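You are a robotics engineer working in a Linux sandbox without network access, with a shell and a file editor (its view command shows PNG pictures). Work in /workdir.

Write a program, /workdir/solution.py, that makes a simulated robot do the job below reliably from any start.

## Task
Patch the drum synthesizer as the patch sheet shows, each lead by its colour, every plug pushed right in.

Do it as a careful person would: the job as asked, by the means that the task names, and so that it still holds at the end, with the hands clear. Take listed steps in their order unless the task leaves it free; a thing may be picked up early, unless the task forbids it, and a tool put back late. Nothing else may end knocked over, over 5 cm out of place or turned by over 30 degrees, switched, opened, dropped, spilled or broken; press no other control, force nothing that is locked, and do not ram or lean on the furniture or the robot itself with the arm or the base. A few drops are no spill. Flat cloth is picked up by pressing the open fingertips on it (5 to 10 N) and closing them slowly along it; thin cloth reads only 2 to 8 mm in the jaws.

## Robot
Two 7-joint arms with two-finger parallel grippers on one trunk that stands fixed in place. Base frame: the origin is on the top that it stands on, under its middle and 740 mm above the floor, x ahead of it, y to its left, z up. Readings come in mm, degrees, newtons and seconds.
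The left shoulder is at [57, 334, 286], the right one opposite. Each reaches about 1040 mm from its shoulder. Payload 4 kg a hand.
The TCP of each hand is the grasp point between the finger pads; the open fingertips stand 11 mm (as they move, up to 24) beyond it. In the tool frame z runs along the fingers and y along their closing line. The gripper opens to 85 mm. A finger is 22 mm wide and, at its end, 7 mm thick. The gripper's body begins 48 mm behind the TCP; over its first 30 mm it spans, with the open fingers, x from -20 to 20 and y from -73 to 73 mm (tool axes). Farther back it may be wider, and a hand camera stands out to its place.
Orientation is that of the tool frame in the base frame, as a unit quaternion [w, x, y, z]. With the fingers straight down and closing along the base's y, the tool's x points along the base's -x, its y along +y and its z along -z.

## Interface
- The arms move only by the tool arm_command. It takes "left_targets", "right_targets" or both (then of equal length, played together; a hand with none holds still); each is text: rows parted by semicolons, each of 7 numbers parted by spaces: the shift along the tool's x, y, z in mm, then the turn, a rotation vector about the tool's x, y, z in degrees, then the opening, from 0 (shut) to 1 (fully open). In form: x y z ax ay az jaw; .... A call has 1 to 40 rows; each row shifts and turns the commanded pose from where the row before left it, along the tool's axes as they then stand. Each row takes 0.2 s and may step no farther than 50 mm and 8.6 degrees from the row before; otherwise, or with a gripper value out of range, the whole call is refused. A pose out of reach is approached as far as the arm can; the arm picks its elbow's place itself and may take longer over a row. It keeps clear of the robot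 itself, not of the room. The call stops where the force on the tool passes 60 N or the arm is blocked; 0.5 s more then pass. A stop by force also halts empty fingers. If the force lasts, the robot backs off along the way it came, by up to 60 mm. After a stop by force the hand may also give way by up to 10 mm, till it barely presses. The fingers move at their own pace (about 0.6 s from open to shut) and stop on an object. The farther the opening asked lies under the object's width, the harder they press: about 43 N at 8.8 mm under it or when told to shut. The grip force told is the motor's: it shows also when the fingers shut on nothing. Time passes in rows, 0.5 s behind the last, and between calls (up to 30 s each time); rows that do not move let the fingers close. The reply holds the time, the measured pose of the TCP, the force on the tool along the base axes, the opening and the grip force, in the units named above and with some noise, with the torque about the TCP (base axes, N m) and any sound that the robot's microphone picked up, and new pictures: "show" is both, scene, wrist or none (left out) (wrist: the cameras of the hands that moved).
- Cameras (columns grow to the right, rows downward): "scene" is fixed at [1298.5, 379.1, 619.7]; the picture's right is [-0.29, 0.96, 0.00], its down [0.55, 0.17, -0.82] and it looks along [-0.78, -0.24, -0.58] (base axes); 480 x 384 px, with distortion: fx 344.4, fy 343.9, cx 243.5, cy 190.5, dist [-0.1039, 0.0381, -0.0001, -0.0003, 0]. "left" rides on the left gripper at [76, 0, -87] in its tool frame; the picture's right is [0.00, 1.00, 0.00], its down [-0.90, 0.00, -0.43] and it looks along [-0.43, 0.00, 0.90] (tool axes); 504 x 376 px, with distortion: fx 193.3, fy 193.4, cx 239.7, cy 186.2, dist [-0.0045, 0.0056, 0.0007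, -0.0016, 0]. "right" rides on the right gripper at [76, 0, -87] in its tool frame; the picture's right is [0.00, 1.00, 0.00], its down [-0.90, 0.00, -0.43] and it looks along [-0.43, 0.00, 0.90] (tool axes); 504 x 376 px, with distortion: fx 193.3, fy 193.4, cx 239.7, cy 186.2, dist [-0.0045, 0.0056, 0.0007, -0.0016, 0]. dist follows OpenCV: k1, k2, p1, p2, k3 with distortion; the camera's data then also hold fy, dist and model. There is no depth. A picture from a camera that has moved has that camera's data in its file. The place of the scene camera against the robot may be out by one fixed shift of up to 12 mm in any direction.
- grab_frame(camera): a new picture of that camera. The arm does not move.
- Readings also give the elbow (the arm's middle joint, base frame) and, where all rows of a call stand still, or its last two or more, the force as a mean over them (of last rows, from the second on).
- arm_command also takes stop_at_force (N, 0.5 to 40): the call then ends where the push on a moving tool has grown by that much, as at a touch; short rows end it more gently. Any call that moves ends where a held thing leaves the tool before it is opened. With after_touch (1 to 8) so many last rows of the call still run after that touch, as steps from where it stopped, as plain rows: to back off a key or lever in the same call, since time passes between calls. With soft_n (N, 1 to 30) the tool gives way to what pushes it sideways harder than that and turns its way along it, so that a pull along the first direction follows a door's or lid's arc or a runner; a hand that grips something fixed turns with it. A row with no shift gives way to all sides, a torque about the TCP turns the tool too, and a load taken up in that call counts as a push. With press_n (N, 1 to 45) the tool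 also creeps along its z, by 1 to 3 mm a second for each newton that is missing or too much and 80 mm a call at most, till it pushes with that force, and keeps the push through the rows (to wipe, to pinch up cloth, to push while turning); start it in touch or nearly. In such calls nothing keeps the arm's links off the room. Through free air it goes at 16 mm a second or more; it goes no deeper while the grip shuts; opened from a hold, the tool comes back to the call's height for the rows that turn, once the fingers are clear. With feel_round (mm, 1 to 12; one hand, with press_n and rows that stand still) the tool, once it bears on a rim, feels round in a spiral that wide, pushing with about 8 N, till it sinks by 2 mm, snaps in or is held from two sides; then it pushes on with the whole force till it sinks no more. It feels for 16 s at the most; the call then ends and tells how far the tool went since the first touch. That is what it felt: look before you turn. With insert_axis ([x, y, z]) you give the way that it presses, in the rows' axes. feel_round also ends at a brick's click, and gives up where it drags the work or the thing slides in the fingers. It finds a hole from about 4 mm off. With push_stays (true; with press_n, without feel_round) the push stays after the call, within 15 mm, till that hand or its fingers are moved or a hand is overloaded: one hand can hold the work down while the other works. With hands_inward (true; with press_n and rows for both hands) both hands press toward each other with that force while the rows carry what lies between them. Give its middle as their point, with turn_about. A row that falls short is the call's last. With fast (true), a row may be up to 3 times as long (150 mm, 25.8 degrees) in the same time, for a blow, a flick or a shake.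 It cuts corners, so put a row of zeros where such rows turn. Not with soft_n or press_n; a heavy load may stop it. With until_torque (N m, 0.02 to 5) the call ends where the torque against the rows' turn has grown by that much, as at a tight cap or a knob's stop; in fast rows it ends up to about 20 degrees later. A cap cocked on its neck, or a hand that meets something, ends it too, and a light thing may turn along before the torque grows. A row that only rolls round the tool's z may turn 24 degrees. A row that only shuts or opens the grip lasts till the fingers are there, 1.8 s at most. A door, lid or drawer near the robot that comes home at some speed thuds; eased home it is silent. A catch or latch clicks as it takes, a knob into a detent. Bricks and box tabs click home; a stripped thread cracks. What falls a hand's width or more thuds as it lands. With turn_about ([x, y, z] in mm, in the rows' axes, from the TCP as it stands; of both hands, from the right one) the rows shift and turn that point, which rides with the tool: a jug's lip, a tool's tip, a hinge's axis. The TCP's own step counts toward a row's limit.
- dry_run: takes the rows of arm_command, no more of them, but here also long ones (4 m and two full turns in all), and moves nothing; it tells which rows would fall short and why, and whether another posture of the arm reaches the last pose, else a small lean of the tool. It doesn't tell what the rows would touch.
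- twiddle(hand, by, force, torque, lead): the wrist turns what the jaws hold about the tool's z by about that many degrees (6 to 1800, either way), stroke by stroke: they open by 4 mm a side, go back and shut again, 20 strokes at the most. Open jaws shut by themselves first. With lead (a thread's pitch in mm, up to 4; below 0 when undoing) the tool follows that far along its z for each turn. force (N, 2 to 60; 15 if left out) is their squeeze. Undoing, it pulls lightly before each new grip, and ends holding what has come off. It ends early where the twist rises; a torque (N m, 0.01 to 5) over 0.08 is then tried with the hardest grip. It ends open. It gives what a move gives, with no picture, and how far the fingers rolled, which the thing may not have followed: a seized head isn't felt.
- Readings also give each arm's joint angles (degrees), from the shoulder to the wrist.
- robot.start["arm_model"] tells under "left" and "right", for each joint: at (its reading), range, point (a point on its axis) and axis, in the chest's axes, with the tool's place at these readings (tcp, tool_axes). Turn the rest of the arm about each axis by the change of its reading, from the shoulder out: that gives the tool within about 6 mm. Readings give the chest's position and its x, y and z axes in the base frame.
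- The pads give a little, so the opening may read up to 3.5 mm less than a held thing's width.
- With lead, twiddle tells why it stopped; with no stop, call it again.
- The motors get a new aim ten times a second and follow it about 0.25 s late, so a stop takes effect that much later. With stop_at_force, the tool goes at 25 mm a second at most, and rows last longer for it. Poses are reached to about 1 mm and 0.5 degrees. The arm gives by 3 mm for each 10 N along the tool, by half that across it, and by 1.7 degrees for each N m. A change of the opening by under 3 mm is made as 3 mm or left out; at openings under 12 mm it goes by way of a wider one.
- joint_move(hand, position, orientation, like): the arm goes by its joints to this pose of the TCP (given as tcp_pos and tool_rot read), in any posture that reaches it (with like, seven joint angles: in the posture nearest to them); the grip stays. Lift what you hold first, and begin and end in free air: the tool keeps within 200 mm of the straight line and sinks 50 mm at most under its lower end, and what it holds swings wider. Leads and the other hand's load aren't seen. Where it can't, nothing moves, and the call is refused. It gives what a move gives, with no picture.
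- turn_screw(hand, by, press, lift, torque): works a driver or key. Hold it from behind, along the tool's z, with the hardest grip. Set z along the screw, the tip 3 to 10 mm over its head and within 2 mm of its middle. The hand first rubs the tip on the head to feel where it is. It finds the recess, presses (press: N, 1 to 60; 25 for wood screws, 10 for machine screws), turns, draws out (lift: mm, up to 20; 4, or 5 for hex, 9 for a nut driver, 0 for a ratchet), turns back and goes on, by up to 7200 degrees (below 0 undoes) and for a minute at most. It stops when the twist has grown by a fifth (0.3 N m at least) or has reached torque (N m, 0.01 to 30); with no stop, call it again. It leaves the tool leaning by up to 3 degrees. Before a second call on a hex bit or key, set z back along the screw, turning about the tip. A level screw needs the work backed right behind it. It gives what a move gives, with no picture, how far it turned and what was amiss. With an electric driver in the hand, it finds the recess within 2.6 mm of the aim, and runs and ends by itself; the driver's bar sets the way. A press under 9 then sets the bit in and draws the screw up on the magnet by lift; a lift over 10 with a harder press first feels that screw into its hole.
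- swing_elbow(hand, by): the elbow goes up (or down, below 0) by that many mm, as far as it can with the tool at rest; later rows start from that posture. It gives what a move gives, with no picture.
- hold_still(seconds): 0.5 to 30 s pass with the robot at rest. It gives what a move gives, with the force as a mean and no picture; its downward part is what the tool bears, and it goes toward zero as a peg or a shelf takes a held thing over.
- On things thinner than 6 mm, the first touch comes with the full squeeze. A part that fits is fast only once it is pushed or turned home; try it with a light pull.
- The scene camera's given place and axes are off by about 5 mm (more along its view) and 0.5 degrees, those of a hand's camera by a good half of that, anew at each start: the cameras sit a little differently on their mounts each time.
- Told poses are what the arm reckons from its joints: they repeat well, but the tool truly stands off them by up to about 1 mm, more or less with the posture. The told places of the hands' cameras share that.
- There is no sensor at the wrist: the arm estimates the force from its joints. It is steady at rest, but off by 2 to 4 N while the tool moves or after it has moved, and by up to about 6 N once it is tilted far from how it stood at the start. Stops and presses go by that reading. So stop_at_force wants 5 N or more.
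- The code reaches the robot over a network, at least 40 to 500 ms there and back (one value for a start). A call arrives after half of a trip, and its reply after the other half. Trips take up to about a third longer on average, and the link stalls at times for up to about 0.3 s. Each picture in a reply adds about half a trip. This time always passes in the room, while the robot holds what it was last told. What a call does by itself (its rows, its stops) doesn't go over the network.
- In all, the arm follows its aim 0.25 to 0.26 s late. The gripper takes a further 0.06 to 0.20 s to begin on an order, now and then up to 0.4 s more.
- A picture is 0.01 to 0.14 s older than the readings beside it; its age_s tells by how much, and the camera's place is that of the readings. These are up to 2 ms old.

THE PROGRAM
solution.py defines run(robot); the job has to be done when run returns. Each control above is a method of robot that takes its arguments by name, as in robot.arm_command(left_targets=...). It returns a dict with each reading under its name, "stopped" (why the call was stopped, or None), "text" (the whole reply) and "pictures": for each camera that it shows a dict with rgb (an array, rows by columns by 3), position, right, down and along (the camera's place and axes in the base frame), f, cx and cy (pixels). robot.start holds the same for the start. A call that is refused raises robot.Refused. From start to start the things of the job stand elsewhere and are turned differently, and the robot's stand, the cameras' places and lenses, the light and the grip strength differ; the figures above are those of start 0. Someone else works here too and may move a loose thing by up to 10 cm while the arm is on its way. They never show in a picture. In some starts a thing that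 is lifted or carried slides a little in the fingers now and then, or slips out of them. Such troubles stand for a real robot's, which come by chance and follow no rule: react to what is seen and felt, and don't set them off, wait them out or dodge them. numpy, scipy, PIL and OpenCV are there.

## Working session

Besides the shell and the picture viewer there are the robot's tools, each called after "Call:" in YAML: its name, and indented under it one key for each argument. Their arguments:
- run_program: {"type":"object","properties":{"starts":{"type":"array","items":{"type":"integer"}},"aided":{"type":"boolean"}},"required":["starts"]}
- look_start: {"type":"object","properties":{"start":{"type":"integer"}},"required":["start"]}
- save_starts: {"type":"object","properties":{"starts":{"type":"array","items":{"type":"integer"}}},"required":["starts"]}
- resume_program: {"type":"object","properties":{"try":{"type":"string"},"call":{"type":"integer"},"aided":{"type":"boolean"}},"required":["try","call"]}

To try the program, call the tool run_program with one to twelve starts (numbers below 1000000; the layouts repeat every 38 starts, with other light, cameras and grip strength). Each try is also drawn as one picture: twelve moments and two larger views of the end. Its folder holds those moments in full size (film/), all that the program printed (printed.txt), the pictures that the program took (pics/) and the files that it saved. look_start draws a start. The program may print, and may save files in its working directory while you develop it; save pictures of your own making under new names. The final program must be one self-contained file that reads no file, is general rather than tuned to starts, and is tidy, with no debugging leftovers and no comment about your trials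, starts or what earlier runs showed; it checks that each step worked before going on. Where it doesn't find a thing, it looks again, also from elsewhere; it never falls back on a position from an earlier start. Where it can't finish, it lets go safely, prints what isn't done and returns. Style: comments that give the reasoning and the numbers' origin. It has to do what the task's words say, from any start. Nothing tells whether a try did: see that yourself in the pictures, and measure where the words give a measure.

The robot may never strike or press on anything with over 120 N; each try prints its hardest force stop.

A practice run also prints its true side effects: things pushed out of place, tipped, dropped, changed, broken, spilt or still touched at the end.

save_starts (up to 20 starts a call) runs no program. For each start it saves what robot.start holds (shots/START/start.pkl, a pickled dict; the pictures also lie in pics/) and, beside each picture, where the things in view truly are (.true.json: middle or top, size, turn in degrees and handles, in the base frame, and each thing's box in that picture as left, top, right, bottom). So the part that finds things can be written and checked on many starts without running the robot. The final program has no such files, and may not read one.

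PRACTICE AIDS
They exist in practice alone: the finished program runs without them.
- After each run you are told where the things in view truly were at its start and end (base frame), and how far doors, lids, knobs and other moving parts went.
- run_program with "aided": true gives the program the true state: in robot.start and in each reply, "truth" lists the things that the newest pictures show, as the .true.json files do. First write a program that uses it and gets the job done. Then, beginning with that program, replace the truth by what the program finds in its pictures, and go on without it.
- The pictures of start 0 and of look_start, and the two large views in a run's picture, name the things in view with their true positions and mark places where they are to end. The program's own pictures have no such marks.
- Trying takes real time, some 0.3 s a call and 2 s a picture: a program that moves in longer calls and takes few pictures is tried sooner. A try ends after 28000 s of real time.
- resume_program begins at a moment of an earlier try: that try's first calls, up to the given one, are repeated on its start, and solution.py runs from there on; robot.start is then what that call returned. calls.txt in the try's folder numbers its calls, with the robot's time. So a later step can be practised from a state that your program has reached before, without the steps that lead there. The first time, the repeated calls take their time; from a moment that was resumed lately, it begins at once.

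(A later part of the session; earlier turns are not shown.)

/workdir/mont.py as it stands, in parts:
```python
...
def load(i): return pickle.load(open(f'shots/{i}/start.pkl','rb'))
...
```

View /workdir/v/a.png

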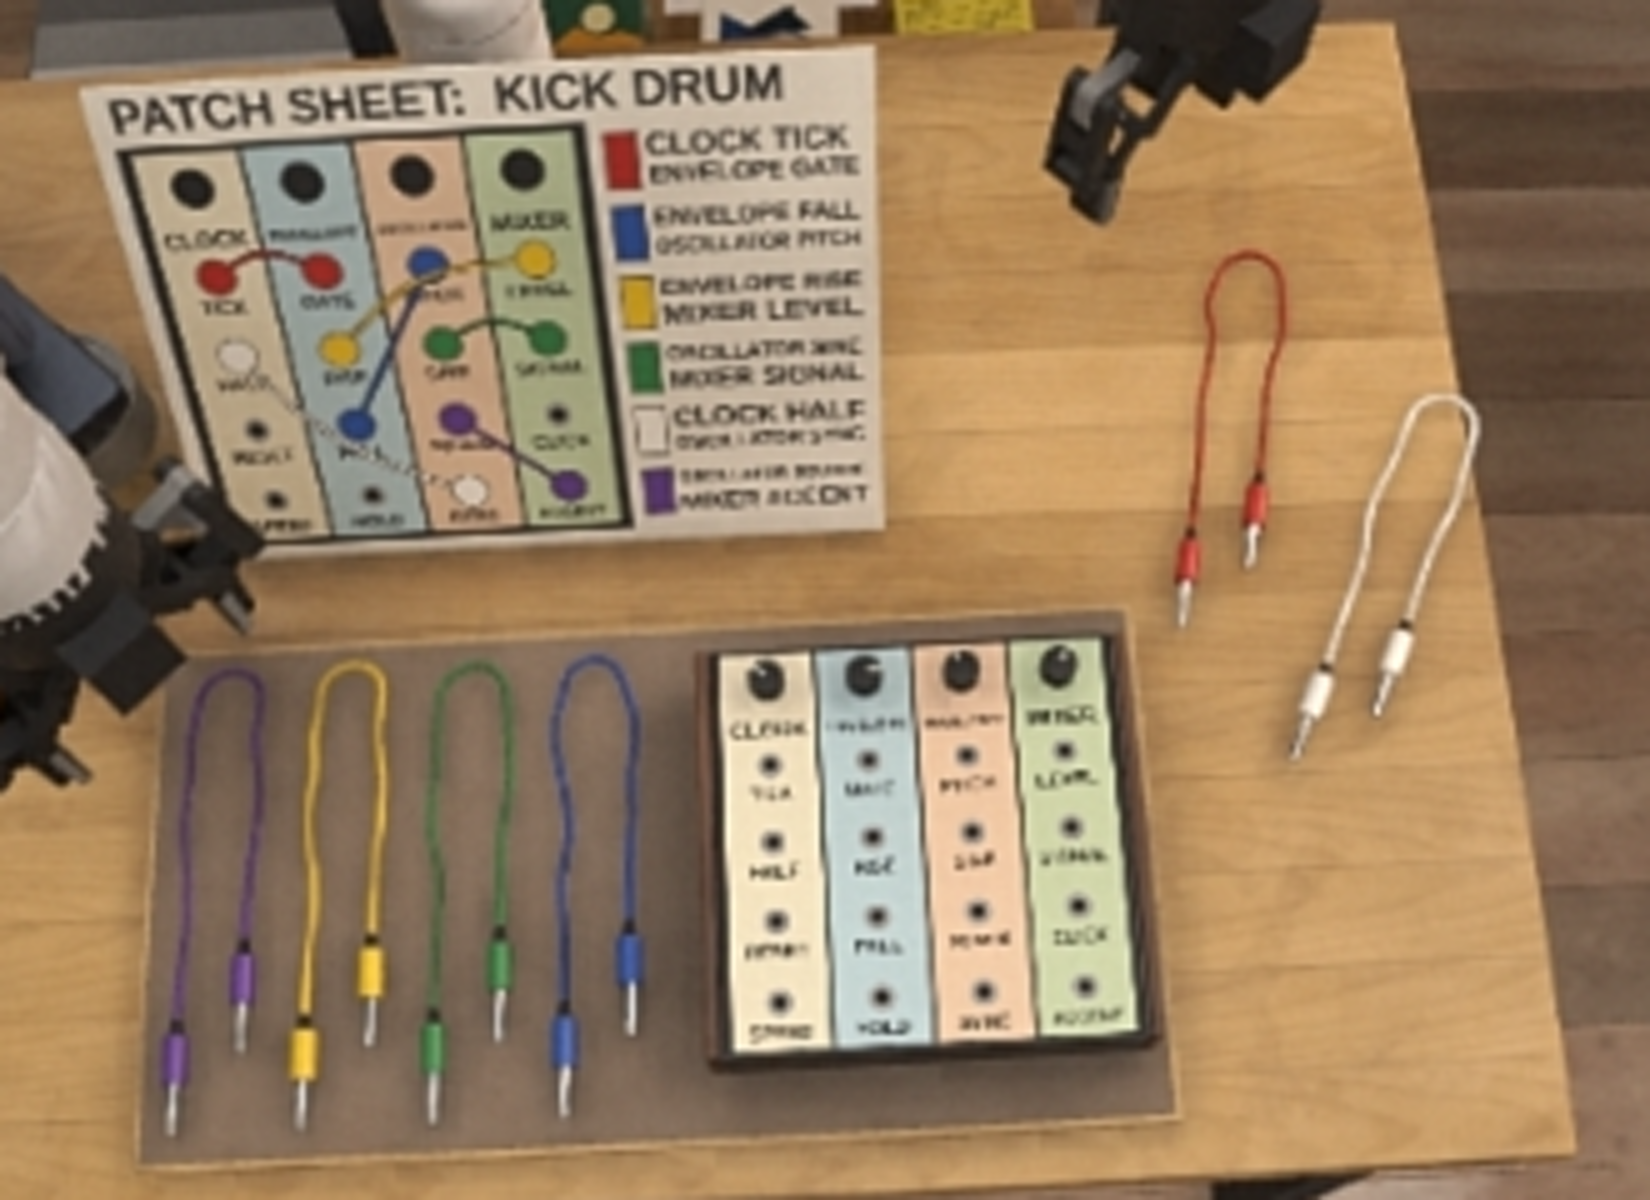

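```bash
cd /workdir; cat > t1.py <<'E'
import pickle,numpy as np,cv2
np.set_printoptions(precision=1,suppress=True)
def ray(p,uv):
    K=np.array([[p['f'],0,p['cx']],[0,p['fy'],p['cy']],[0,0,1]])
    x=cv2.undistortPoints(np.array([[uv]],float),K,np.array(p['dist'],float))[0,0]
    d=p['right']*x[0]+p['down']*x[1]+p['along']; return d/np.linalg.norm(d)
def tri(obs):
    A=0;b=0
    for p,uv in obs:
        d=ray(p,uv);M=np.eye(3)-np.outer(d,d);A=A+M;b=b+M@p['position']
    return np.linalg.solve(A,b)
s=pickle.load(open('shots/0/start.pkl','rb'));L=s['pictures']['left'];S=s['pictures']['scene']
f=lambda q:((q[0]+.5)/3-.5,(q[1]+.5)/3-.5)
for n,a,b in [('c0r0',(491,455),(716,533)),('c0r1',(456,501),(675,546)),('c0r3',(392,584),(588,572)),('c3r0',(675,597),(810,626)),('c3r3',(569,701),(668,678)),('knob0',(529,403),(760,510)),('sheetBR',(729,356),(891,572)),('sheetTR',(1174,74),(1050,309)),('purple dot',(531,70),(821,457)),('traycorner',(812,520),(941,670)),('tablecorner',(720,858),(700,1095))]:
    print(n,tri([(L,f(a)),(S,f(b))]))
for n,b,z in [('sheetBL',(727,407),0),('pole',(735,380),0),('cloth',(640,350),0),('t1',(342,368),0),('tray1',(625,797),11),('tray2',(420,466),11)]:
    d=ray(S,f(b));print(n,S['position']+d*(z-S['position'][2])/d[2])
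E
python3 t1.py
```

```text
c0r0 [495.2 121.7  65.9]
c0r1 [528.6  91.1  65.9]
c0r3 [594.9  29.7  67. ]
c3r0 [607.4 243.4  63.9]
c3r3 [708.5 149.8  63.9]
knob0 [458.2 156.   76.7]
sheetBR [436.  286.9  14.7]
sheetTR [341.1 396.  272.2]
purple dot [281.9 176.6  47.7]
traycorner [565.4 356.2   7.9]
tablecorner [996.7 274.6  -6.9]
sheetBL [98.8  7.7  0. ]
pole [13.8 -6.7  0. ]
cloth [ -47.1 -173.7    0. ]
t1 [ 133.4 -574.8    0. ]
tray1 [793.8 138.5  11. ]
tray2 [ 376.3 -293.6   11. ]
```

```bash
cd /workdir; mkdir -p dev; cat > dev/base0.py <<'E'
import pickle, time
import numpy as np, cv2
from scipy.spatial.transform import Rotation as Rot
np.set_printoptions(precision=1,suppress=True,linewidth=160)
UP=np.array([0,0,1.])
def unit(v): v=np.asarray(v,float); return v/np.linalg.norm(v)
def flat(deg): return np.array([np.cos(np.radians(deg)),np.sin(np.radians(deg)),0])
def frame(yaw,pitch):
    """tool x toward yaw; pitch>0 swings tool z toward yaw (camera up)."""
    h=flat(yaw);c,s=np.cos(np.radians(pitch)),np.sin(np.radians(pitch))
    z=h*s-UP*c;x=h*c+UP*s
    return np.column_stack([x,np.cross(z,x),z])
class Arm:
    def __init__(s,robot,hand):
        s.robot=robot;s.hand=hand;s.r=robot.start;s.jaw=min(1,s.r[hand+'_gripper_width']/85.);s.log=[]
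    @property
    def p(s): return np.array(s.r[s.hand+'_tcp_pos'],float)
    @property
    def R(s): return Rot.from_quat(s.r[s.hand+'_tool_rot'],scalar_first=True).as_matrix()
    def rows(s,way,step=40,turn=8):
        p,R=s.p,s.R;out=[]
        for q,S in way:
            rv=Rot.from_matrix(R.T@S).as_rotvec()
            n=int(max(1,np.ceil(np.linalg.norm(q-p)/step),np.ceil(np.degrees(np.linalg.norm(rv))/turn)))
            d=(q-p)/n;dR=Rot.from_rotvec(rv/n).as_matrix()
            for i in range(n):
                out.append([*(R.T@d),*np.degrees(rv/n),s.jaw]);R=R@dR
            p,R=np.array(q,float),S
        return out
    def send(s,rows,**k):
        for i in range(0,len(rows),40):
            t=';'.join(' '.join('%.3f'%v for v in r) for r in rows[i:i+40])
            s.r=s.robot.arm_command(**{s.hand+'_targets':t},**k)
            if s.r['stopped']: print('STOPPED',s.r['stopped']);break
        return s.r
    def go(s,p,R=None,step=40,turn=8,**k):
        R=s.R if R is None else R
        s.send(s.rows([(np.array(p,float),R)],step,turn),**k)
        print(s.hand,'go',np.array(p),'err',s.p-p,'%.1f deg'%np.degrees(Rot.from_matrix(s.R.T@R).magnitude()),'q',s.r[s.hand+'_joint angles'],'elb',s.r[s.hand+'_elbow'],'F',s.r[s.hand+'_force'],'w',s.r[s.hand+'_gripper_width'],'t',s.r['time'])
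    def grip(s,w):
        s.jaw=w/85.;s.send([[0]*6+[s.jaw]]);print('grip',s.r[s.hand+'_gripper_width'],s.r[s.hand+'_finger_force'],s.r[s.hand+'_force'])
    def shot(s,name,cam=None):
        cam=cam or s.hand
        r=s.robot.grab_frame(camera=cam)
        p=r['pictures'][cam]
        pickle.dump(dict(pic=p,p=s.p,R=s.R,r={k:v for k,v in s.r.items() if k!='pictures'},truth=r.get('truth')),open(name+'.pkl','wb'))
        return p
E
cat > dev/e1.py <<'E'
def run(robot):
    L=Arm(robot,'left');Rr=Arm(robot,'right')
    t=time.time()
    C=np.array([590,150,65.])
    def cam_at(c,yaw,pitch):
        R=frame(yaw,pitch);L.go(np.array(c)-R@[76,0,-87],R)
    cam_at(C+[0,0,260],180,25);print(L.r['text']);L.shot('a0')
    cam_at(C+[0,0,200],227,25);L.shot('a1')
    cam_at(C+[0,0,190],270,25);L.shot('a2')
    cam_at(C+[0,0,190],317,25);L.shot('a3')
    cam_at([450,60,300],317,-30);L.shot('a4')
    cam_at([490,-40,170],317,25);L.shot('a5')
    L.grip(14);L.shot('a6')
    L.go([520,-50,130],frame(317,55));L.shot('a7');L.shot('a7s','scene')
    Rr.go([560,-260,200],frame(90,90));Rr.shot('a7r')
    L.go([480,0,200],frame(360,0));Rr.shot('a8r');L.shot('a8');L.shot('a8s','scene')
    L.grip(85);Rr.shot('a9r')
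    L.go([480,0,200],frame(270,0));Rr.shot('a10r');L.shot('a10')
    L.grip(25);Rr.shot('a11r');L.shot('a11')
    print(time.time()-t)
E
cat dev/base0.py dev/e1.py > solution.py
```

```text
(no output)
```

Call:
run_program:
  starts: [0]
  aided: true

```text
start 0: the program ran to its end; ended at 29 s after 31 calls; force stops 0; side effects: none; picture: runs/003_start0/film.png
truly, at the start (base frame, mm): synth lead middle [455.0, 479.0, 3.0]; synth lead plug middle [593.0, 407.0, 7.0], turned 69.0 degrees; synth lead plug middle [564.0, 459.0, 7.0], turned 69.0 degrees; synth lead middle [424.0, 43.0, 14.0]; synth lead plug middle [524.0, -75.0, 18.0], turned 47.0 degrees; synth lead plug middle [517.0, -15.0, 18.0], turned 47.0 degrees; synth lead middle [321.0, -66.0, 14.0]; synth lead plug middle [422.0, -184.0, 18.0], turned 47.0 degrees; synth lead plug middle [414.0, -125.0, 18.0], turned 47.0 degrees; synth lead middle [372.0, -11.0, 14.0]; synth lead plug middle [473.0, -129.0, 18.0], turned 47.0 degrees; synth lead plug middle [465.0, -70.0, 18.0], turned 47.0 degrees; synth lead middle [690.0, 449.0, 3.0]; synth lead plug middle [817.0, 359.0, 7.0], turned 61.0 degrees; synth lead plug middle [795.0, 415.0, 7.0], turned 61.0 degrees; synth lead middle [269.0, -120.0, 14.0]
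truly, at the end (base frame, mm): synth lead middle [455.0, 479.0, 3.0]; synth lead plug middle [593.0, 407.0, 7.0], turned 69.0 degrees; synth lead plug middle [564.0, 459.0, 7.0], turned 69.0 degrees; synth lead middle [424.0, 43.0, 14.0]; synth lead plug middle [524.0, -75.0, 18.0], turned 47.0 degrees; synth lead plug middle [517.0, -15.0, 18.0], turned 47.0 degrees; synth lead middle [321.0, -66.0, 14.0]; synth lead plug middle [422.0, -184.0, 18.0], turned 47.0 degrees; synth lead plug middle [414.0, -125.0, 18.0], turned 47.0 degrees; synth lead middle [372.0, -11.0, 14.0]; synth lead plug middle [473.0, -129.0, 18.0], turned 47.0 degrees; synth lead plug middle [465.0, -70.0, 18.0], turned 47.0 degrees; synth lead middle [690.0, 449.0, 3.0]; synth lead plug middle [817.0, 359.0, 7.0], turned 61.0 degrees; synth lead plug middle [795.0, 415.0, 7.0], turned 61.0 degrees; synth lead middle [269.0, -120.0, 14.0]
elb [430.8, 283.0, 478.1] F [-1.8, 0.4, -0.6] w 85.3 t 2.6
time: 2.6
left_tcp_pos: [604.8, 164.8, 231.8]
left_tool_rot: [-0.19, 0.0, 0.982, -0.002]
left_force: [-1.8, 0.4, -0.6]
left_moment: [-0.04, 0.0, -0.05]
left_gripper_width: 85.3
left_finger_force: 0.0
left_joint angles: [8.2, 63.3, -33.7, 23.3, 21.1, 117.1, 156.3]
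left_elbow: [430.8, 283.0, 478.1]
left hand out of reach, approached as far as the arm can: row 7 (row 7: joint 6 at its end (1 is at the shoulder); short by 29.0 mm and 3.0 degrees)
right_tcp_pos: [499.1, -335.6, 244.0]
right_tool_rot: [0.0, 0.0, 1.0, 0.0]
right_force: [-1.2, 0.4, 0.1]
right_moment: [-0.11, -0.18, 0.0]
right_gripper_width: 85.3
right_finger_force: 0.0
right_joint angles: [131.4, -47.8, 92.2, 94.1, 48.0, 85.6, 137.0]
right_elbow: [272.0, -553.1, 572.8]
left joints allow a turn about the tool's z of: [20.0, -340.0]
chest position: [0.0, -0.1, 286.0]
chest axes: [[1.0, 0.0, 0.0], [0.0, 1.0, 0.0], [0.0, 0.0, 1.0]]
left go [611.9 173.5 154. ] err [0.1 0.7 0.7] 0.4 deg q [-6.5, 59.0, -33.0, 51.1, 5.8, 87.5, 116.8] elb [416.2, 377.1, 506.1] F [-1.4, 0.2, 0.0] w 85.3 t 4.6
left go [590.  182.1 144. ] err [0.1 0.4 0.2] 0.3 deg q [-14.8, 44.1, -28.7, 84.2, -6.8, 52.5, 87.8] elb [339.9, 410.0, 590.0] F [1.2, -0.2, -0.4] w 85.3 t 6.5
left go [566.5 171.9 144. ] err [-0.  -1.1 -0.4] 0.2 deg q [0.1, 29.7, -13.3, 108.0, -17.2, 22.5, 47.3] elb [267.0, 335.1, 652.0] F [0.7, 0.9, -1.1] w 85.3 t 8.5
left go [370.  134.6 262.7] err [0.1 0.4 0.3] 0.5 deg q [36.2, 31.9, 1.4, 78.6, 3.6, 98.7, 7.8] elb [242.9, 202.9, 642.9] F [0.5, 1.6, -1.9] w 85.3 t 10.5
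left go [466.5 -18.1  59. ] err [-2.2  0.2 -0.7] 0.9 deg q [37.9, 38.0, -2.4, 113.9, -3.0, 4.0, 6.4] elb [268.0, 175.0, 617.9] F [-1.0, 1.6, -0.6] w 85.3 t 13.1
grip 14.0 0.1 [-1.0, 1.6, -0.7]
left go [520 -50 130] err [-0.2  0.   0.3] 0.4 deg q [30.1, 40.0, -9.2, 126.4, 2.2, -41.1, 6.6] elb [295.9, 199.0, 608.8] F [-1.9, 0.7, -2.3] w 14.0 t 16.0
right go [ 560 -260  200] err [-0.2  0.6  0.4] 0.2 deg q [119.4, -93.0, 103.8, 83.3, -4.6, 67.5, 105.1] elb [278.0, -689.9, 270.2] F [-1.5, -0.7, -1.5] w 85.3 t 19.9
left go [480   0 200] err [ 0.  -0.5  0.2] 0.4 deg q [50.6, 36.3, 22.2, 77.3, -13.9, 69.4, -27.4] elb [223.9, 140.0, 622.9] F [0.2, 0.6, 0.5] w 14.0 t 22.7
grip 85.3 0.0 [0.2, 0.4, 0.5]
left go [480   0 200] err [ 0.7  0.4 -0.7] 0.2 deg q [38.1, 35.3, 0.1, 77.2, 0.1, 67.4, 52.0] elb [255.0, 184.0, 629.2] F [-1.5, 0.9, -0.8] w 85.3 t 27.3
grip 24.8 0.0 [-1.6, 0.4, -0.5]
30.845221757888794
```

```bash
cd /workdir; ls . runs/003_start0 runs/003_start0/*/ | head -90; cat runs/003_start0/calls.txt | head -10
```

```text
.:
dev
mont.py
pics
runs
shots
solution.py
start0
t1.py
tr.py
v

runs/003_start0:
a0.pkl
a1.pkl
a10.pkl
a10r.pkl
a11.pkl
a11r.pkl
a2.pkl
a3.pkl
a4.pkl
a5.pkl
a6.pkl
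a7.pkl
a7r.pkl
a7s.pkl
a8.pkl
a8r.pkl
a8s.pkl
a9r.pkl
calls.txt
film
film.png
pics
printed.txt
solution.py

runs/003_start0/film/:
00_0s.png
01_6s.png
02_6s.png
03_13s.png
04_16s.png
05_16s.png
06_23s.png
07_23s.png
08_23s.png
09_29s.png
10_29s.png
11_29s.png

runs/003_start0/pics/:
000_left.json
000_left.png
000_right.json
000_right.png
000_scene.json
000_scene.png
002_left.json
002_left.png
004_left.json
004_left.png
007_left.json
007_left.png
009_left.json
009_left.png
011_left.json
011_left.png
014_left.json
014_left.png
016_left.json
016_left.png
018_left.json
018_left.png
019_scene.json
019_scene.png
021_right.json
021_right.png
024_right.json
024_right.png
025_left.json
025_left.png
026_scene.json
026_scene.png
028_right.json
028_right.png
030_right.json
030_right.png
031_left.json
1 2.6 s arm_command
2 2.7 s grab_frame
3 4.6 s arm_command
4 4.7 s grab_frame
5 6.5 s arm_command
6 6.5 s grab_frame
7 8.5 s arm_command
8 8.5 s grab_frame
9 10.5 s arm_command
10 10.6 s grab_frame
```

```bash
cd /workdir; cat > dev/show.py <<'E'
import sys,pickle,cv2,numpy as np
# show.py out cols scale files...
out,cols,sc=sys.argv[1],int(sys.argv[2]),float(sys.argv[3]);ims=[]
for f in sys.argv[4:]:
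    if f.endswith('.pkl'): im=pickle.load(open(f,'rb'))['pic']['rgb'][:,:,::-1].copy()
    else: im=cv2.imread(f)
    c=np.zeros((384,504,3),np.uint8)
    if im.shape[0]>384 or im.shape[1]>504:
        k=min(384/im.shape[0],504/im.shape[1]);im=cv2.resize(im,None,fx=k,fy=k,interpolation=cv2.INTER_AREA)
    c[:im.shape[0],:im.shape[1]]=im[:384,:504]
    c=cv2.resize(c,None,fx=sc,fy=sc,interpolation=cv2.INTER_CUBIC)
    cv2.putText(c,f.split('/')[-1][:-4],(5,18),0,0.55,(0,255,255),2);ims.append(c)
while len(ims)%cols: ims.append(ims[0]*0)
cv2.imwrite(out,np.vstack([np.hstack(ims[i:i+cols]) for i in range(0,len(ims),cols)]))
E
R=runs/003_start0; python3 dev/show.py v/a.png 2 1.8 $R/a2.pkl $R/a4.pkl $R/a5.pkl $R/a6.pkl;  python3 dev/show.py v/b.png 3 1.2 $R/a7r.pkl $R/a7s.pkl $R/a8r.pkl $R/a9r.pkl $R/a10r.pkl $R/a11r.pkl
```

```text
(no output)
```

View /workdir/v/a.png

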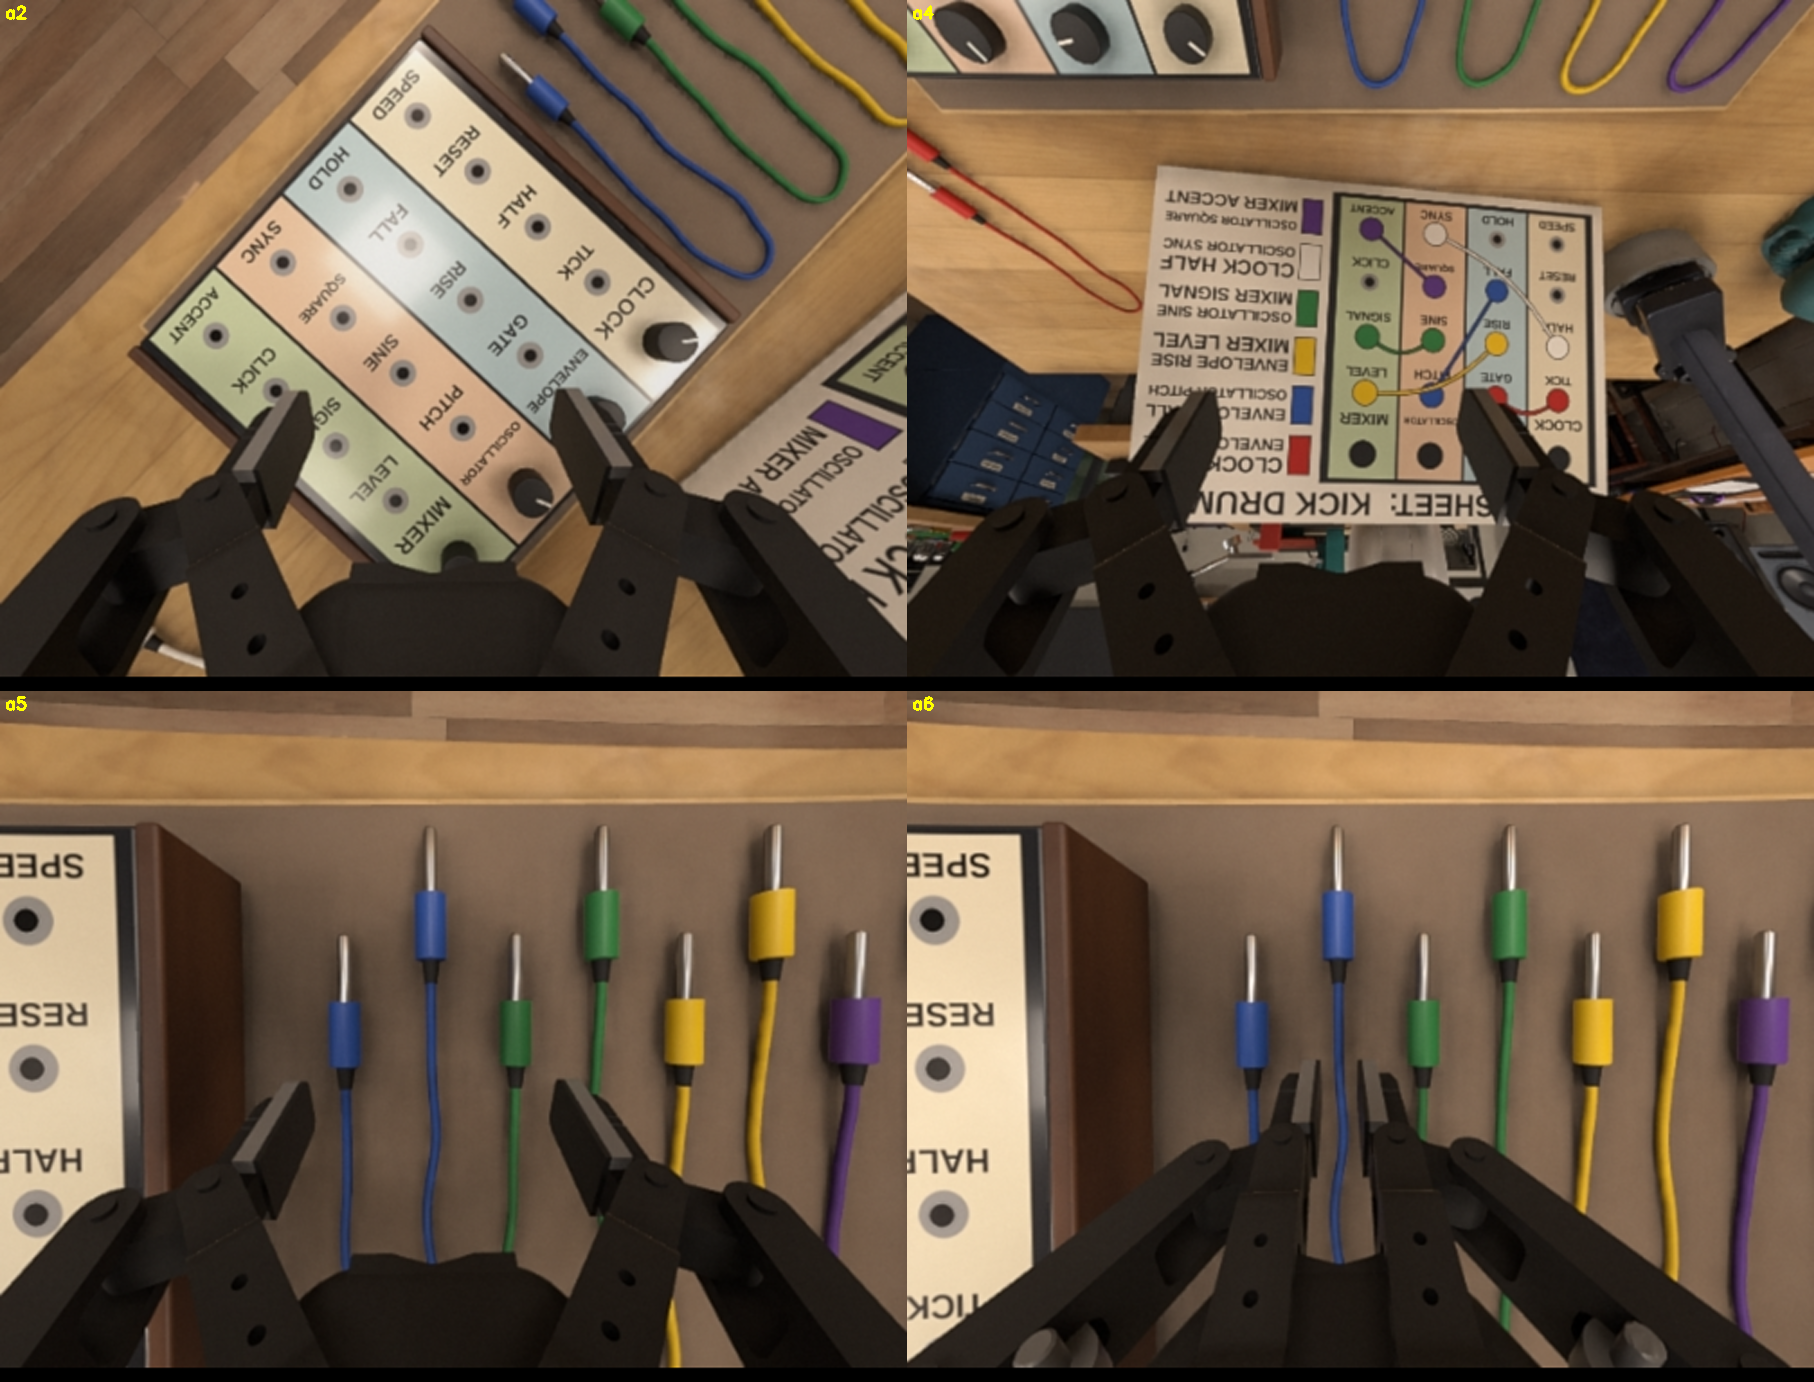

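View /workdir/v/b.png

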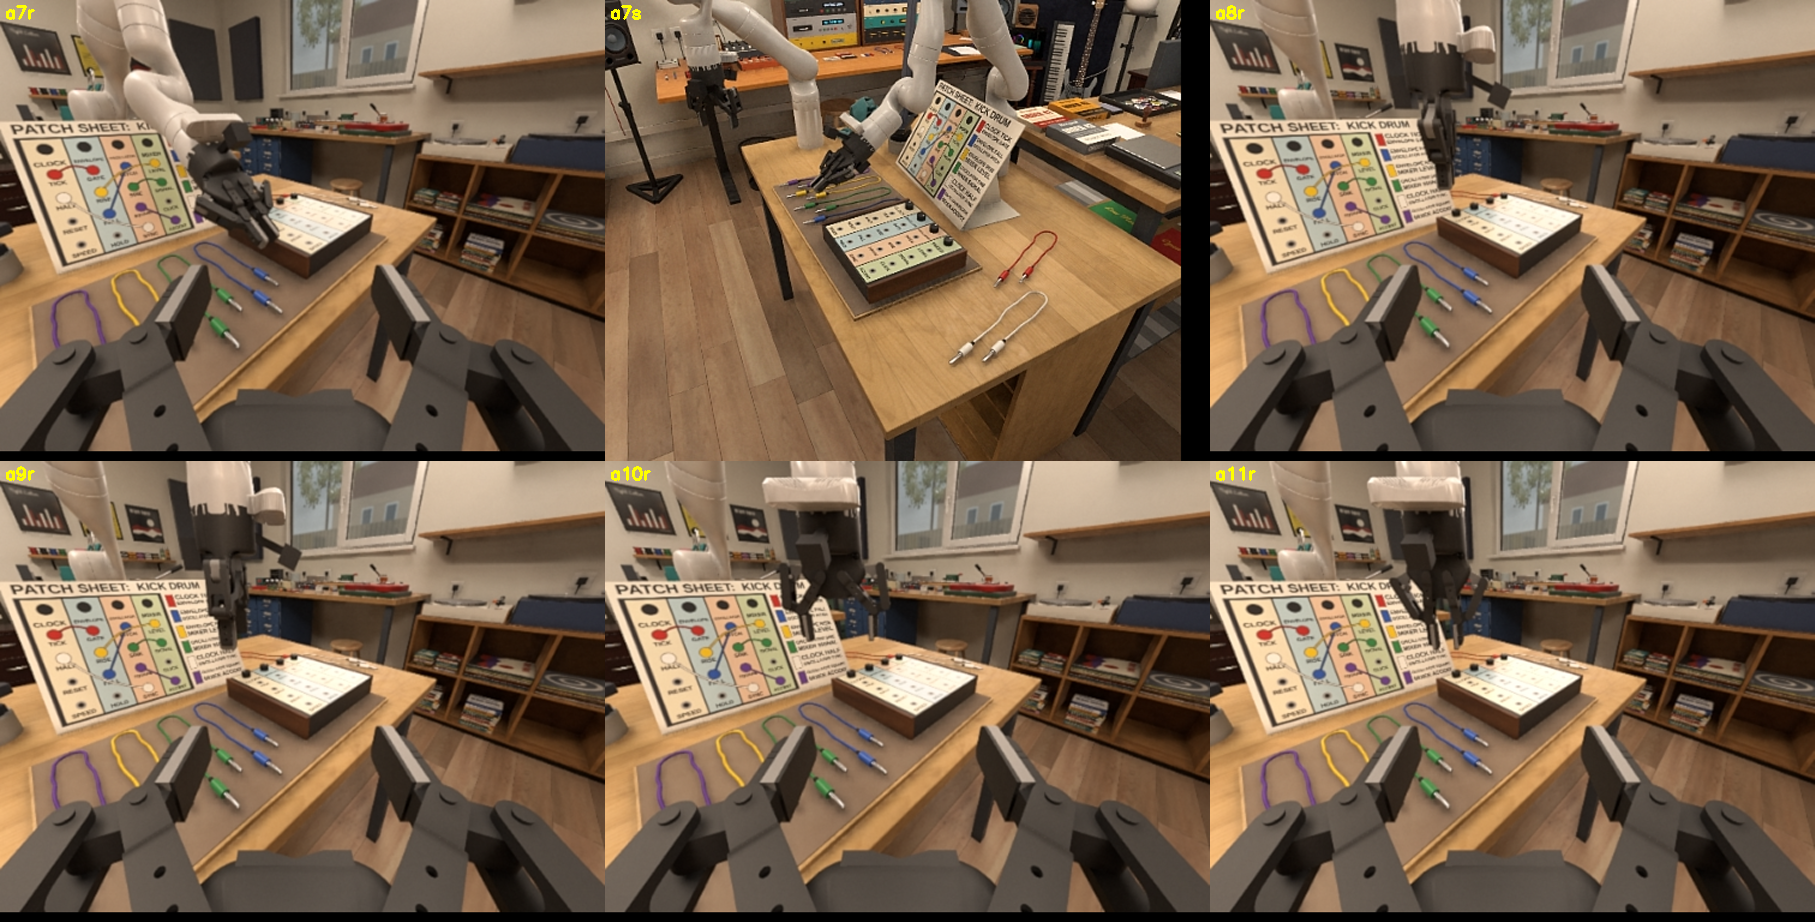

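```bash
cd /workdir; cat > dev/geo.py <<'E'
import pickle,numpy as np,cv2
np.set_printoptions(precision=2,suppress=True,linewidth=170)
def K(p): return np.array([[p['f'],0,p['cx']],[0,p['fy'],p['cy']],[0,0,1]])
def ray(p,uv):
    x=cv2.undistortPoints(np.array([[uv]],float),K(p),np.array(p['dist'],float))[0,0]
    d=p['right']*x[0]+p['down']*x[1]+p['along']; return d/np.linalg.norm(d)
def tri(obs):
    A=0;b=0
    for p,uv in obs:
        d=ray(p,uv);M=np.eye(3)-np.outer(d,d);A=A+M;b=b+M@p['position']
    return np.linalg.solve(A,b)
def onz(p,uv,z):
    d=ray(p,uv);return p['position']+d*(z-p['position'][2])/d[2]
def proj(p,X):
    X=np.asarray(X,float);c=(X-p['position'])@np.array([p['right'],p['down'],p['along']]).T
    x=c[...,0]/c[...,2];y=c[...,1]/c[...,2];r=x*x+y*y;k1,k2,p1,p2,k3=p['dist']
    g=1+k1*r+k2*r*r
    return np.stack([p['f']*(x*g+2*p1*x*y+p2*(r+2*x*x))+p['cx'],p['fy']*(y*g+p1*(r+2*y*y)+2*p2*x*y)+p['cy']],-1)
def ortho(p,o,u,v,ur,vr,res):
    a=np.arange(ur[0],ur[1],res);b=np.arange(vr[0],vr[1],res)
    X=np.asarray(o)+a[None,:,None]*u+b[:,None,None]*v
    m=proj(p,X).astype(np.float32)
    return cv2.remap(p['rgb'],m[...,0],m[...,1],cv2.INTER_CUBIC)
def ld(f): return pickle.load(open(f,'rb'))
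E
cat > t2.py <<'E'
import sys;sys.path.insert(0,'dev')
from geo import *
from scipy.optimize import least_squares
from scipy.spatial.transform import Rotation as Rot
R='runs/003_start0/'
D=[ld(R+f'a{i}.pkl') for i in range(4)]
a=np.radians(47);u=np.array([np.cos(a),np.sin(a),0]);v=np.array([np.sin(a),-np.cos(a),0]);o=np.array([495.2,121.7,65.])
obs=[];ims=[]
yy,xx=np.mgrid[-20:21,-20:21]*.5;r=np.hypot(xx,yy)
T=np.where(r<3.3,0,np.where(r<7,0.55,1)).astype(np.float32);T=cv2.GaussianBlur(T,(0,0),1.2)
for k,d in enumerate(D):
    p=d['pic'];im=ortho(p,o,u,v,(-60,230),(-90,180),.5);ims.append(im)
    g=im.mean(2).astype(np.float32);m=cv2.matchTemplate(g,T,cv2.TM_CCOEFF_NORMED)
    for c in range(4):
        for r_ in range(4):
            x=int((c*55+60)*2)-20;y=int((r_*45+90)*2)-20
            w=m[y-14:y+15,x-14:x+15];j,i=np.unravel_index(w.argmax(),w.shape)
            if w.max()>.85:
                j+=y-14;i+=x-14
                di=(m[j,i-1]-m[j,i+1])/2/(m[j,i-1]+m[j,i+1]-2*m[j,i]);dj=(m[j-1,i]-m[j+1,i])/2/(m[j-1,i]+m[j+1,i]-2*m[j,i])
                X=o+u*((i+di+20)/2-60)+v*((j+dj+20)/2-90);obs.append((k,c,r_,proj(p,X)))
print(len(obs))
cv2.imwrite('v/a.png',np.vstack([np.hstack(ims[:2]),np.hstack(ims[2:])])[:,:,::-1])
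def res(x):
    a=np.radians(x[3]);u=np.array([np.cos(a),np.sin(a),0]);v=np.array([np.sin(a),-np.cos(a),0]);out=[]
    for k,c,r_,uv in obs:
        p=dict(D[k]['pic']);Rt=D[k]['R'];p['position']=p['position']+Rt@x[6:9];dR=Rot.from_rotvec(Rt@x[9:12],degrees=True).as_matrix()
        for n in('right','down','along'):p[n]=dR@p[n]
        out+=list(proj(p,x[:3]+u*c*x[4]+v*r_*x[5])-uv)
    return np.r_[out,x[6:9]/2.5*.2,x[9:12]/.3*.2]
s=least_squares(res,[*o,47,55,45,0,0,0,0,0,0]);print(s.x,np.sqrt(np.mean(s.fun**2)))
for d in D:
    p=d['pic'];print((p['position']-d['p'])@d['R'],np.array([p['right'],p['down'],p['along']]).dot(d['R']).round(4).ravel()*100)
d=ld(R+'a5.pkl');p=d['pic']
for n,q in dict(tip=(430,827),front=(430,892),rear=(430,961),rel=(430,984),l=(415,925),r=(446,925),synthtop=(150,823),jack=(26,919)).items():
    print(n,onz(p,((q[0]+.5)/1.8-.5,(q[1]-691.2+.5)/1.8-.5),18 if n not in('jack','synthtop') else 65))
E
python3 t2.py
```

```text
58
[496.55 122.61  58.17  47.54  55.97  45.98  -0.77  -0.08   0.92  -0.02  -0.16  -0.13] 0.17277537018236314
[ 76.75   0.2  -87.16] [  0.18 100.    -0.23 -90.28   0.07 -42.98 -42.98   0.3   90.28]
[ 76.6    0.35 -87.39] [ -0.01 100.    -0.13 -90.23  -0.06 -43.1  -43.1    0.1   90.24]
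[ 76.08   0.57 -87.06] [  0.12 100.    -0.05 -90.17   0.08 -43.26 -43.26   0.09  90.16]
[ 76.16   0.08 -87.61] [  0.04 100.    -0.11 -90.18  -0.02 -43.22 -43.23   0.11  90.18]
tip [549.16 -96.57  18.  ]
front [528.93 -77.62  18.  ]
rear [507.28 -57.35  18.  ]
rel [500.03 -50.56  18.  ]
l [523.02 -63.2   18.  ]
r [513.89 -73.01  18.  ]
synthtop [587.13 -19.62  65.  ]
jack [591.34  26.16  65.  ]
```

View /workdir/v/a.png

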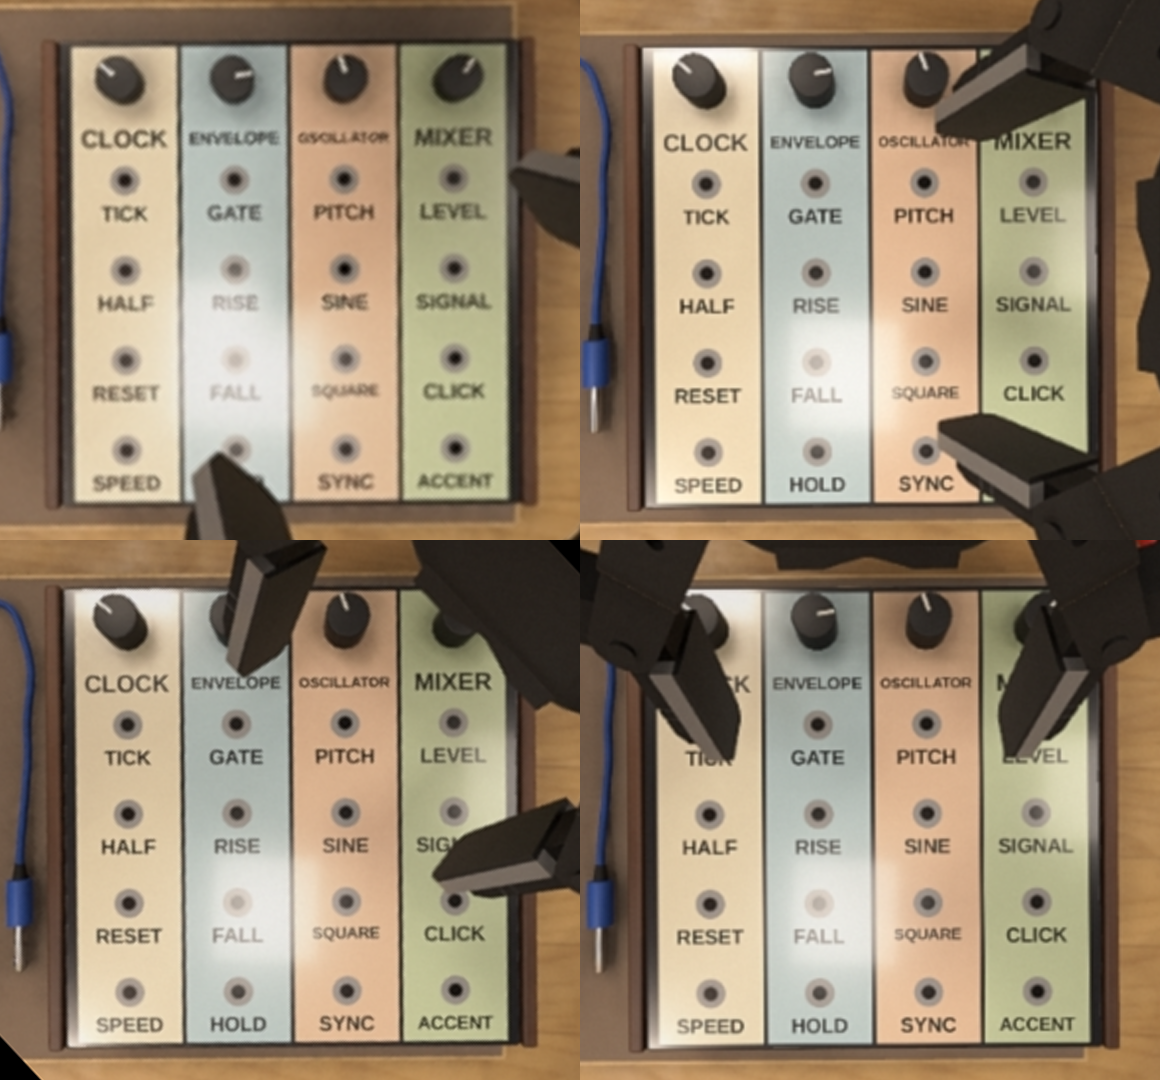

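```bash
cd /workdir; cat > dev/e2.py <<'E'
def run(robot):
    L=Arm(robot,'left');Rr=Arm(robot,'right')
    t=time.time()
    a=47.54;O=np.array([496.55,122.61,58.2]);U=flat(a);V=flat(a-90)
    jack=lambda c,r:O+U*56*c+V*46*r
    Rr.go([600,-250,200],frame(90,80))
    th=55
    def plug(c,yaw,zf,J,n,iy):
        h=flat(yaw);R=frame(yaw,th)
        tip=np.array(c)+h*34;corner=tip-h*47;corner[2]=zf
        p=corner-R@[-11,0,23.5]
        L.jaw=30/85
        L.go([p[0],p[1],200],frame(yaw,10))
        L.go(p+[0,0,50],R);L.go(p+[0,0,8],R);L.shot(n+'a')
        L.go(p-[0,0,5],R,step=2,stop_at_force=6);print('touch',L.p-p)
        L.go(L.p+[0,0,2],R)
        pg=L.p
        L.grip(0);L.shot(n+'b')
        tt=R.T@(tip-pg);print('tip in tool',tt)
        L.go(pg+[0,0,120],R);L.shot(n+'c');Rr.shot(n+'cr')
        Ri=frame(iy,th-90)
        L.go(J+[0,0,110]-frame(yaw,0)@tt*0,frame((yaw+iy)/2,0))
        L.go(J+[0,0,50]-Ri@tt,Ri)
        L.go(J+[0,0,8]-Ri@tt,Ri);L.shot(n+'d');Rr.shot(n+'dr')
        for k in range(9):
            L.go(L.p*[1,1,0]+(J+[0,0,8-5*(k+1)]-Ri@tt)*[0,0,1],Ri,step=2,stop_at_force=35)
            print('   depth',J[2]-(L.p+L.R@tt)[2],L.r['left_moment'],[l for l in L.r['text'].split('\n') if 'sound' in l or 'click' in l])
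            if L.r['stopped'] or L.r['left_force'][2]>30: break
        L.shot(n+'e');Rr.shot(n+'er')
        L.grip(28);L.go(L.p+[0,0,130]);L.shot(n+'f');Rr.shot(n+'fr');Rr.shot(n+'fs','scene')
    plug([524.2,-74.5,18],317,11,jack(1,2),'b1',200)
    print(time.time()-t)
E
cat dev/base0.py dev/e2.py > solution.py
```

```text
(no output)
```

Call:
run_program:
  starts: [0]
  aided: true

```text
start 0: the program ran to its end; ended at 36 s after 31 calls; force stops 0; side effects: none; picture: runs/004_start0/film.png
truly, at the start (base frame, mm): synth lead middle [455.0, 479.0, 3.0]; synth lead plug middle [593.0, 407.0, 7.0], turned 69.0 degrees; synth lead plug middle [564.0, 459.0, 7.0], turned 69.0 degrees; synth lead middle [424.0, 43.0, 14.0]; synth lead plug middle [524.0, -75.0, 18.0], turned 47.0 degrees; synth lead plug middle [517.0, -15.0, 18.0], turned 47.0 degrees; synth lead middle [321.0, -66.0, 14.0]; synth lead plug middle [422.0, -184.0, 18.0], turned 47.0 degrees; synth lead plug middle [414.0, -125.0, 18.0], turned 47.0 degrees; synth lead middle [372.0, -11.0, 14.0]; synth lead plug middle [473.0, -129.0, 18.0], turned 47.0 degrees; synth lead plug middle [465.0, -70.0, 18.0], turned 47.0 degrees; synth lead middle [690.0, 449.0, 3.0]; synth lead plug middle [817.0, 359.0, 7.0], turned 61.0 degrees; synth lead plug middle [795.0, 415.0, 7.0], turned 61.0 degrees; synth lead middle [269.0, -120.0, 14.0]
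truly, at the end (base frame, mm): synth lead middle [455.0, 479.0, 3.0]; synth lead plug middle [593.0, 407.0, 7.0], turned 69.0 degrees; synth lead plug middle [564.0, 459.0, 7.0], turned 69.0 degrees; synth lead middle [503.0, 107.0, 82.0]; synth lead plug middle [602.0, 102.0, 75.0], turned -68.0 degrees; synth lead plug middle [536.0, -5.0, 18.0], turned -147.0 degrees; synth lead middle [321.0, -66.0, 14.0]; synth lead plug middle [422.0, -184.0, 18.0], turned 47.0 degrees; synth lead plug middle [414.0, -125.0, 18.0], turned 47.0 degrees; synth lead middle [372.0, -11.0, 14.0]; synth lead plug middle [473.0, -129.0, 18.0], turned 47.0 degrees; synth lead plug middle [465.0, -70.0, 18.0], turned 47.0 degrees; synth lead middle [690.0, 449.0, 3.0]; synth lead plug middle [817.0, 359.0, 7.0], turned 61.0 degrees; synth lead plug middle [795.0, 415.0, 7.0], turned 61.0 degrees; synth lead middle [269.0, -120.0, 14.0]
10.9, 126.7, 7.9, -57.0, -10.2] elb [298.1, 78.9, 525.0] F [-1.7, 0.4, -0.3] w 30.2 t 14.5
grip 14.0 42.2 [-1.7, 0.1, -0.2]
tip in tool [19.8 -0.5 59.3]
left go [504.9 -57.2 155.8] err [0.7 0.9 0. ] 0.5 deg q [45.9, 34.4, 9.5, 127.3, 12.4, -36.8, -11.5] elb [230.1, 162.0, 632.0] F [-2.0, -0.2, -0.7] w 14.0 t 17.1
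left go [602.2 101.8 168.2] err [-0.2 -0.5 -1. ] 0.5 deg q [-1.2, 56.2, -58.1, 65.3, 45.4, 80.0, 51.3] elb [406.1, 346.2, 524.0] F [-1.2, -0.3, -0.6] w 14.0 t 20.3
left go [585.3  96.2 168.1] err [ 0.6 -0.4  0.5] 0.2 deg q [7.4, 46.1, -53.6, 97.7, 80.6, 68.1, 66.6] elb [357.8, 298.8, 581.1] F [-0.1, 0.6, 0.6] w 14.0 t 22.7
left go [585.3  96.2 126.1] err [ 0.1  0.2 -0.4] 0.3 deg q [9.3, 49.7, -50.1, 100.1, 85.3, 65.9, 60.6] elb [374.9, 285.9, 561.9] F [-0.7, 0.1, 0.2] w 14.0 t 23.6
left go [585.4  96.4 121.1] err [ 0.2 -0.4 -0.1] 0.2 deg q [9.5, 50.1, -49.7, 100.3, 85.8, 65.6, 60.0] elb [377.2, 284.8, 558.8] F [-2.0, 0.6, 1.5] w 14.0 t 24.9
   depth -2.9279748205098457 [-0.12, -0.08, 0.29] []
left go [585.6  96.  116.1] err [0.  0.  0.7] 0.5 deg q [9.1, 50.4, -49.7, 100.4, 86.0, 64.8, 59.7] elb [378.0, 287.2, 558.3] F [-0.6, 1.1, 1.0] w 14.0 t 26.1
   depth 1.4083027342408272 [-0.15, -0.03, 0.22] []
left go [585.6  96.  111.1] err [-0.3 -0.4  0.6] 0.3 deg q [9.3, 51.4, -50.1, 100.8, 87.5, 65.7, 58.5] elb [383.0, 285.0, 552.1] F [1.0, -1.1, 2.5] w 14.0 t 27.2
   depth 6.3143079275481355 [-0.26, 0.15, 0.13] []
left go [585.3  95.6 106.1] err [0.  0.2 3.6] 0.4 deg q [9.4, 51.5, -49.8, 100.9, 87.8, 65.5, 58.0] elb [382.8, 284.0, 551.1] F [-0.6, -1.2, 9.0] w 14.0 t 28.4
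   depth 8.309729374364466 [-0.12, 0.29, 0.21] []
left go [585.3  95.8 101.1] err [ 0.  -0.3  2.3] 0.2 deg q [9.8, 52.2, -49.3, 100.8, 88.2, 65.4, 57.5] elb [385.9, 281.0, 548.1] F [-1.9, -0.2, 12.4] w 14.0 t 29.9
   depth 14.644998388229958 [-0.28, 0.04, 0.25] []
left go [585.3  95.5  96.1] err [0.5 0.1 5.7] 0.5 deg q [9.9, 52.3, -49.0, 100.9, 88.5, 65.3, 56.9] elb [385.9, 281.0, 547.0] F [-3.7, 0.3, 21.6] w 14.0 t 31.3
   depth 16.20972089820311 [0.0, -0.09, 0.42] []
left go [585.8  95.6  91.1] err [ 0.8 -0.6  7.2] 1.0 deg q [10.6, 52.7, -48.3, 101.1, 89.4, 65.4, 56.2] elb [386.8, 277.0, 544.9] F [-7.8, 2.1, 32.8] w 14.0 t 33.1
   depth 19.50231374110696 [0.19, 0.0, 0.31] []
grip 28.4 0.1 [-0.7, 0.3, 0.4]
left go [586.6  95.1 227.8] err [  3.1   2.2 -19.1] 2.1 deg q [5.2, 43.1, -56.3, 93.8, 75.3, 70.1, 74.2] elb [343.0, 312.0, 596.9] F [-1.1, 0.5, 0.0] w 28.4 t 36.1
74.07977509498596
```

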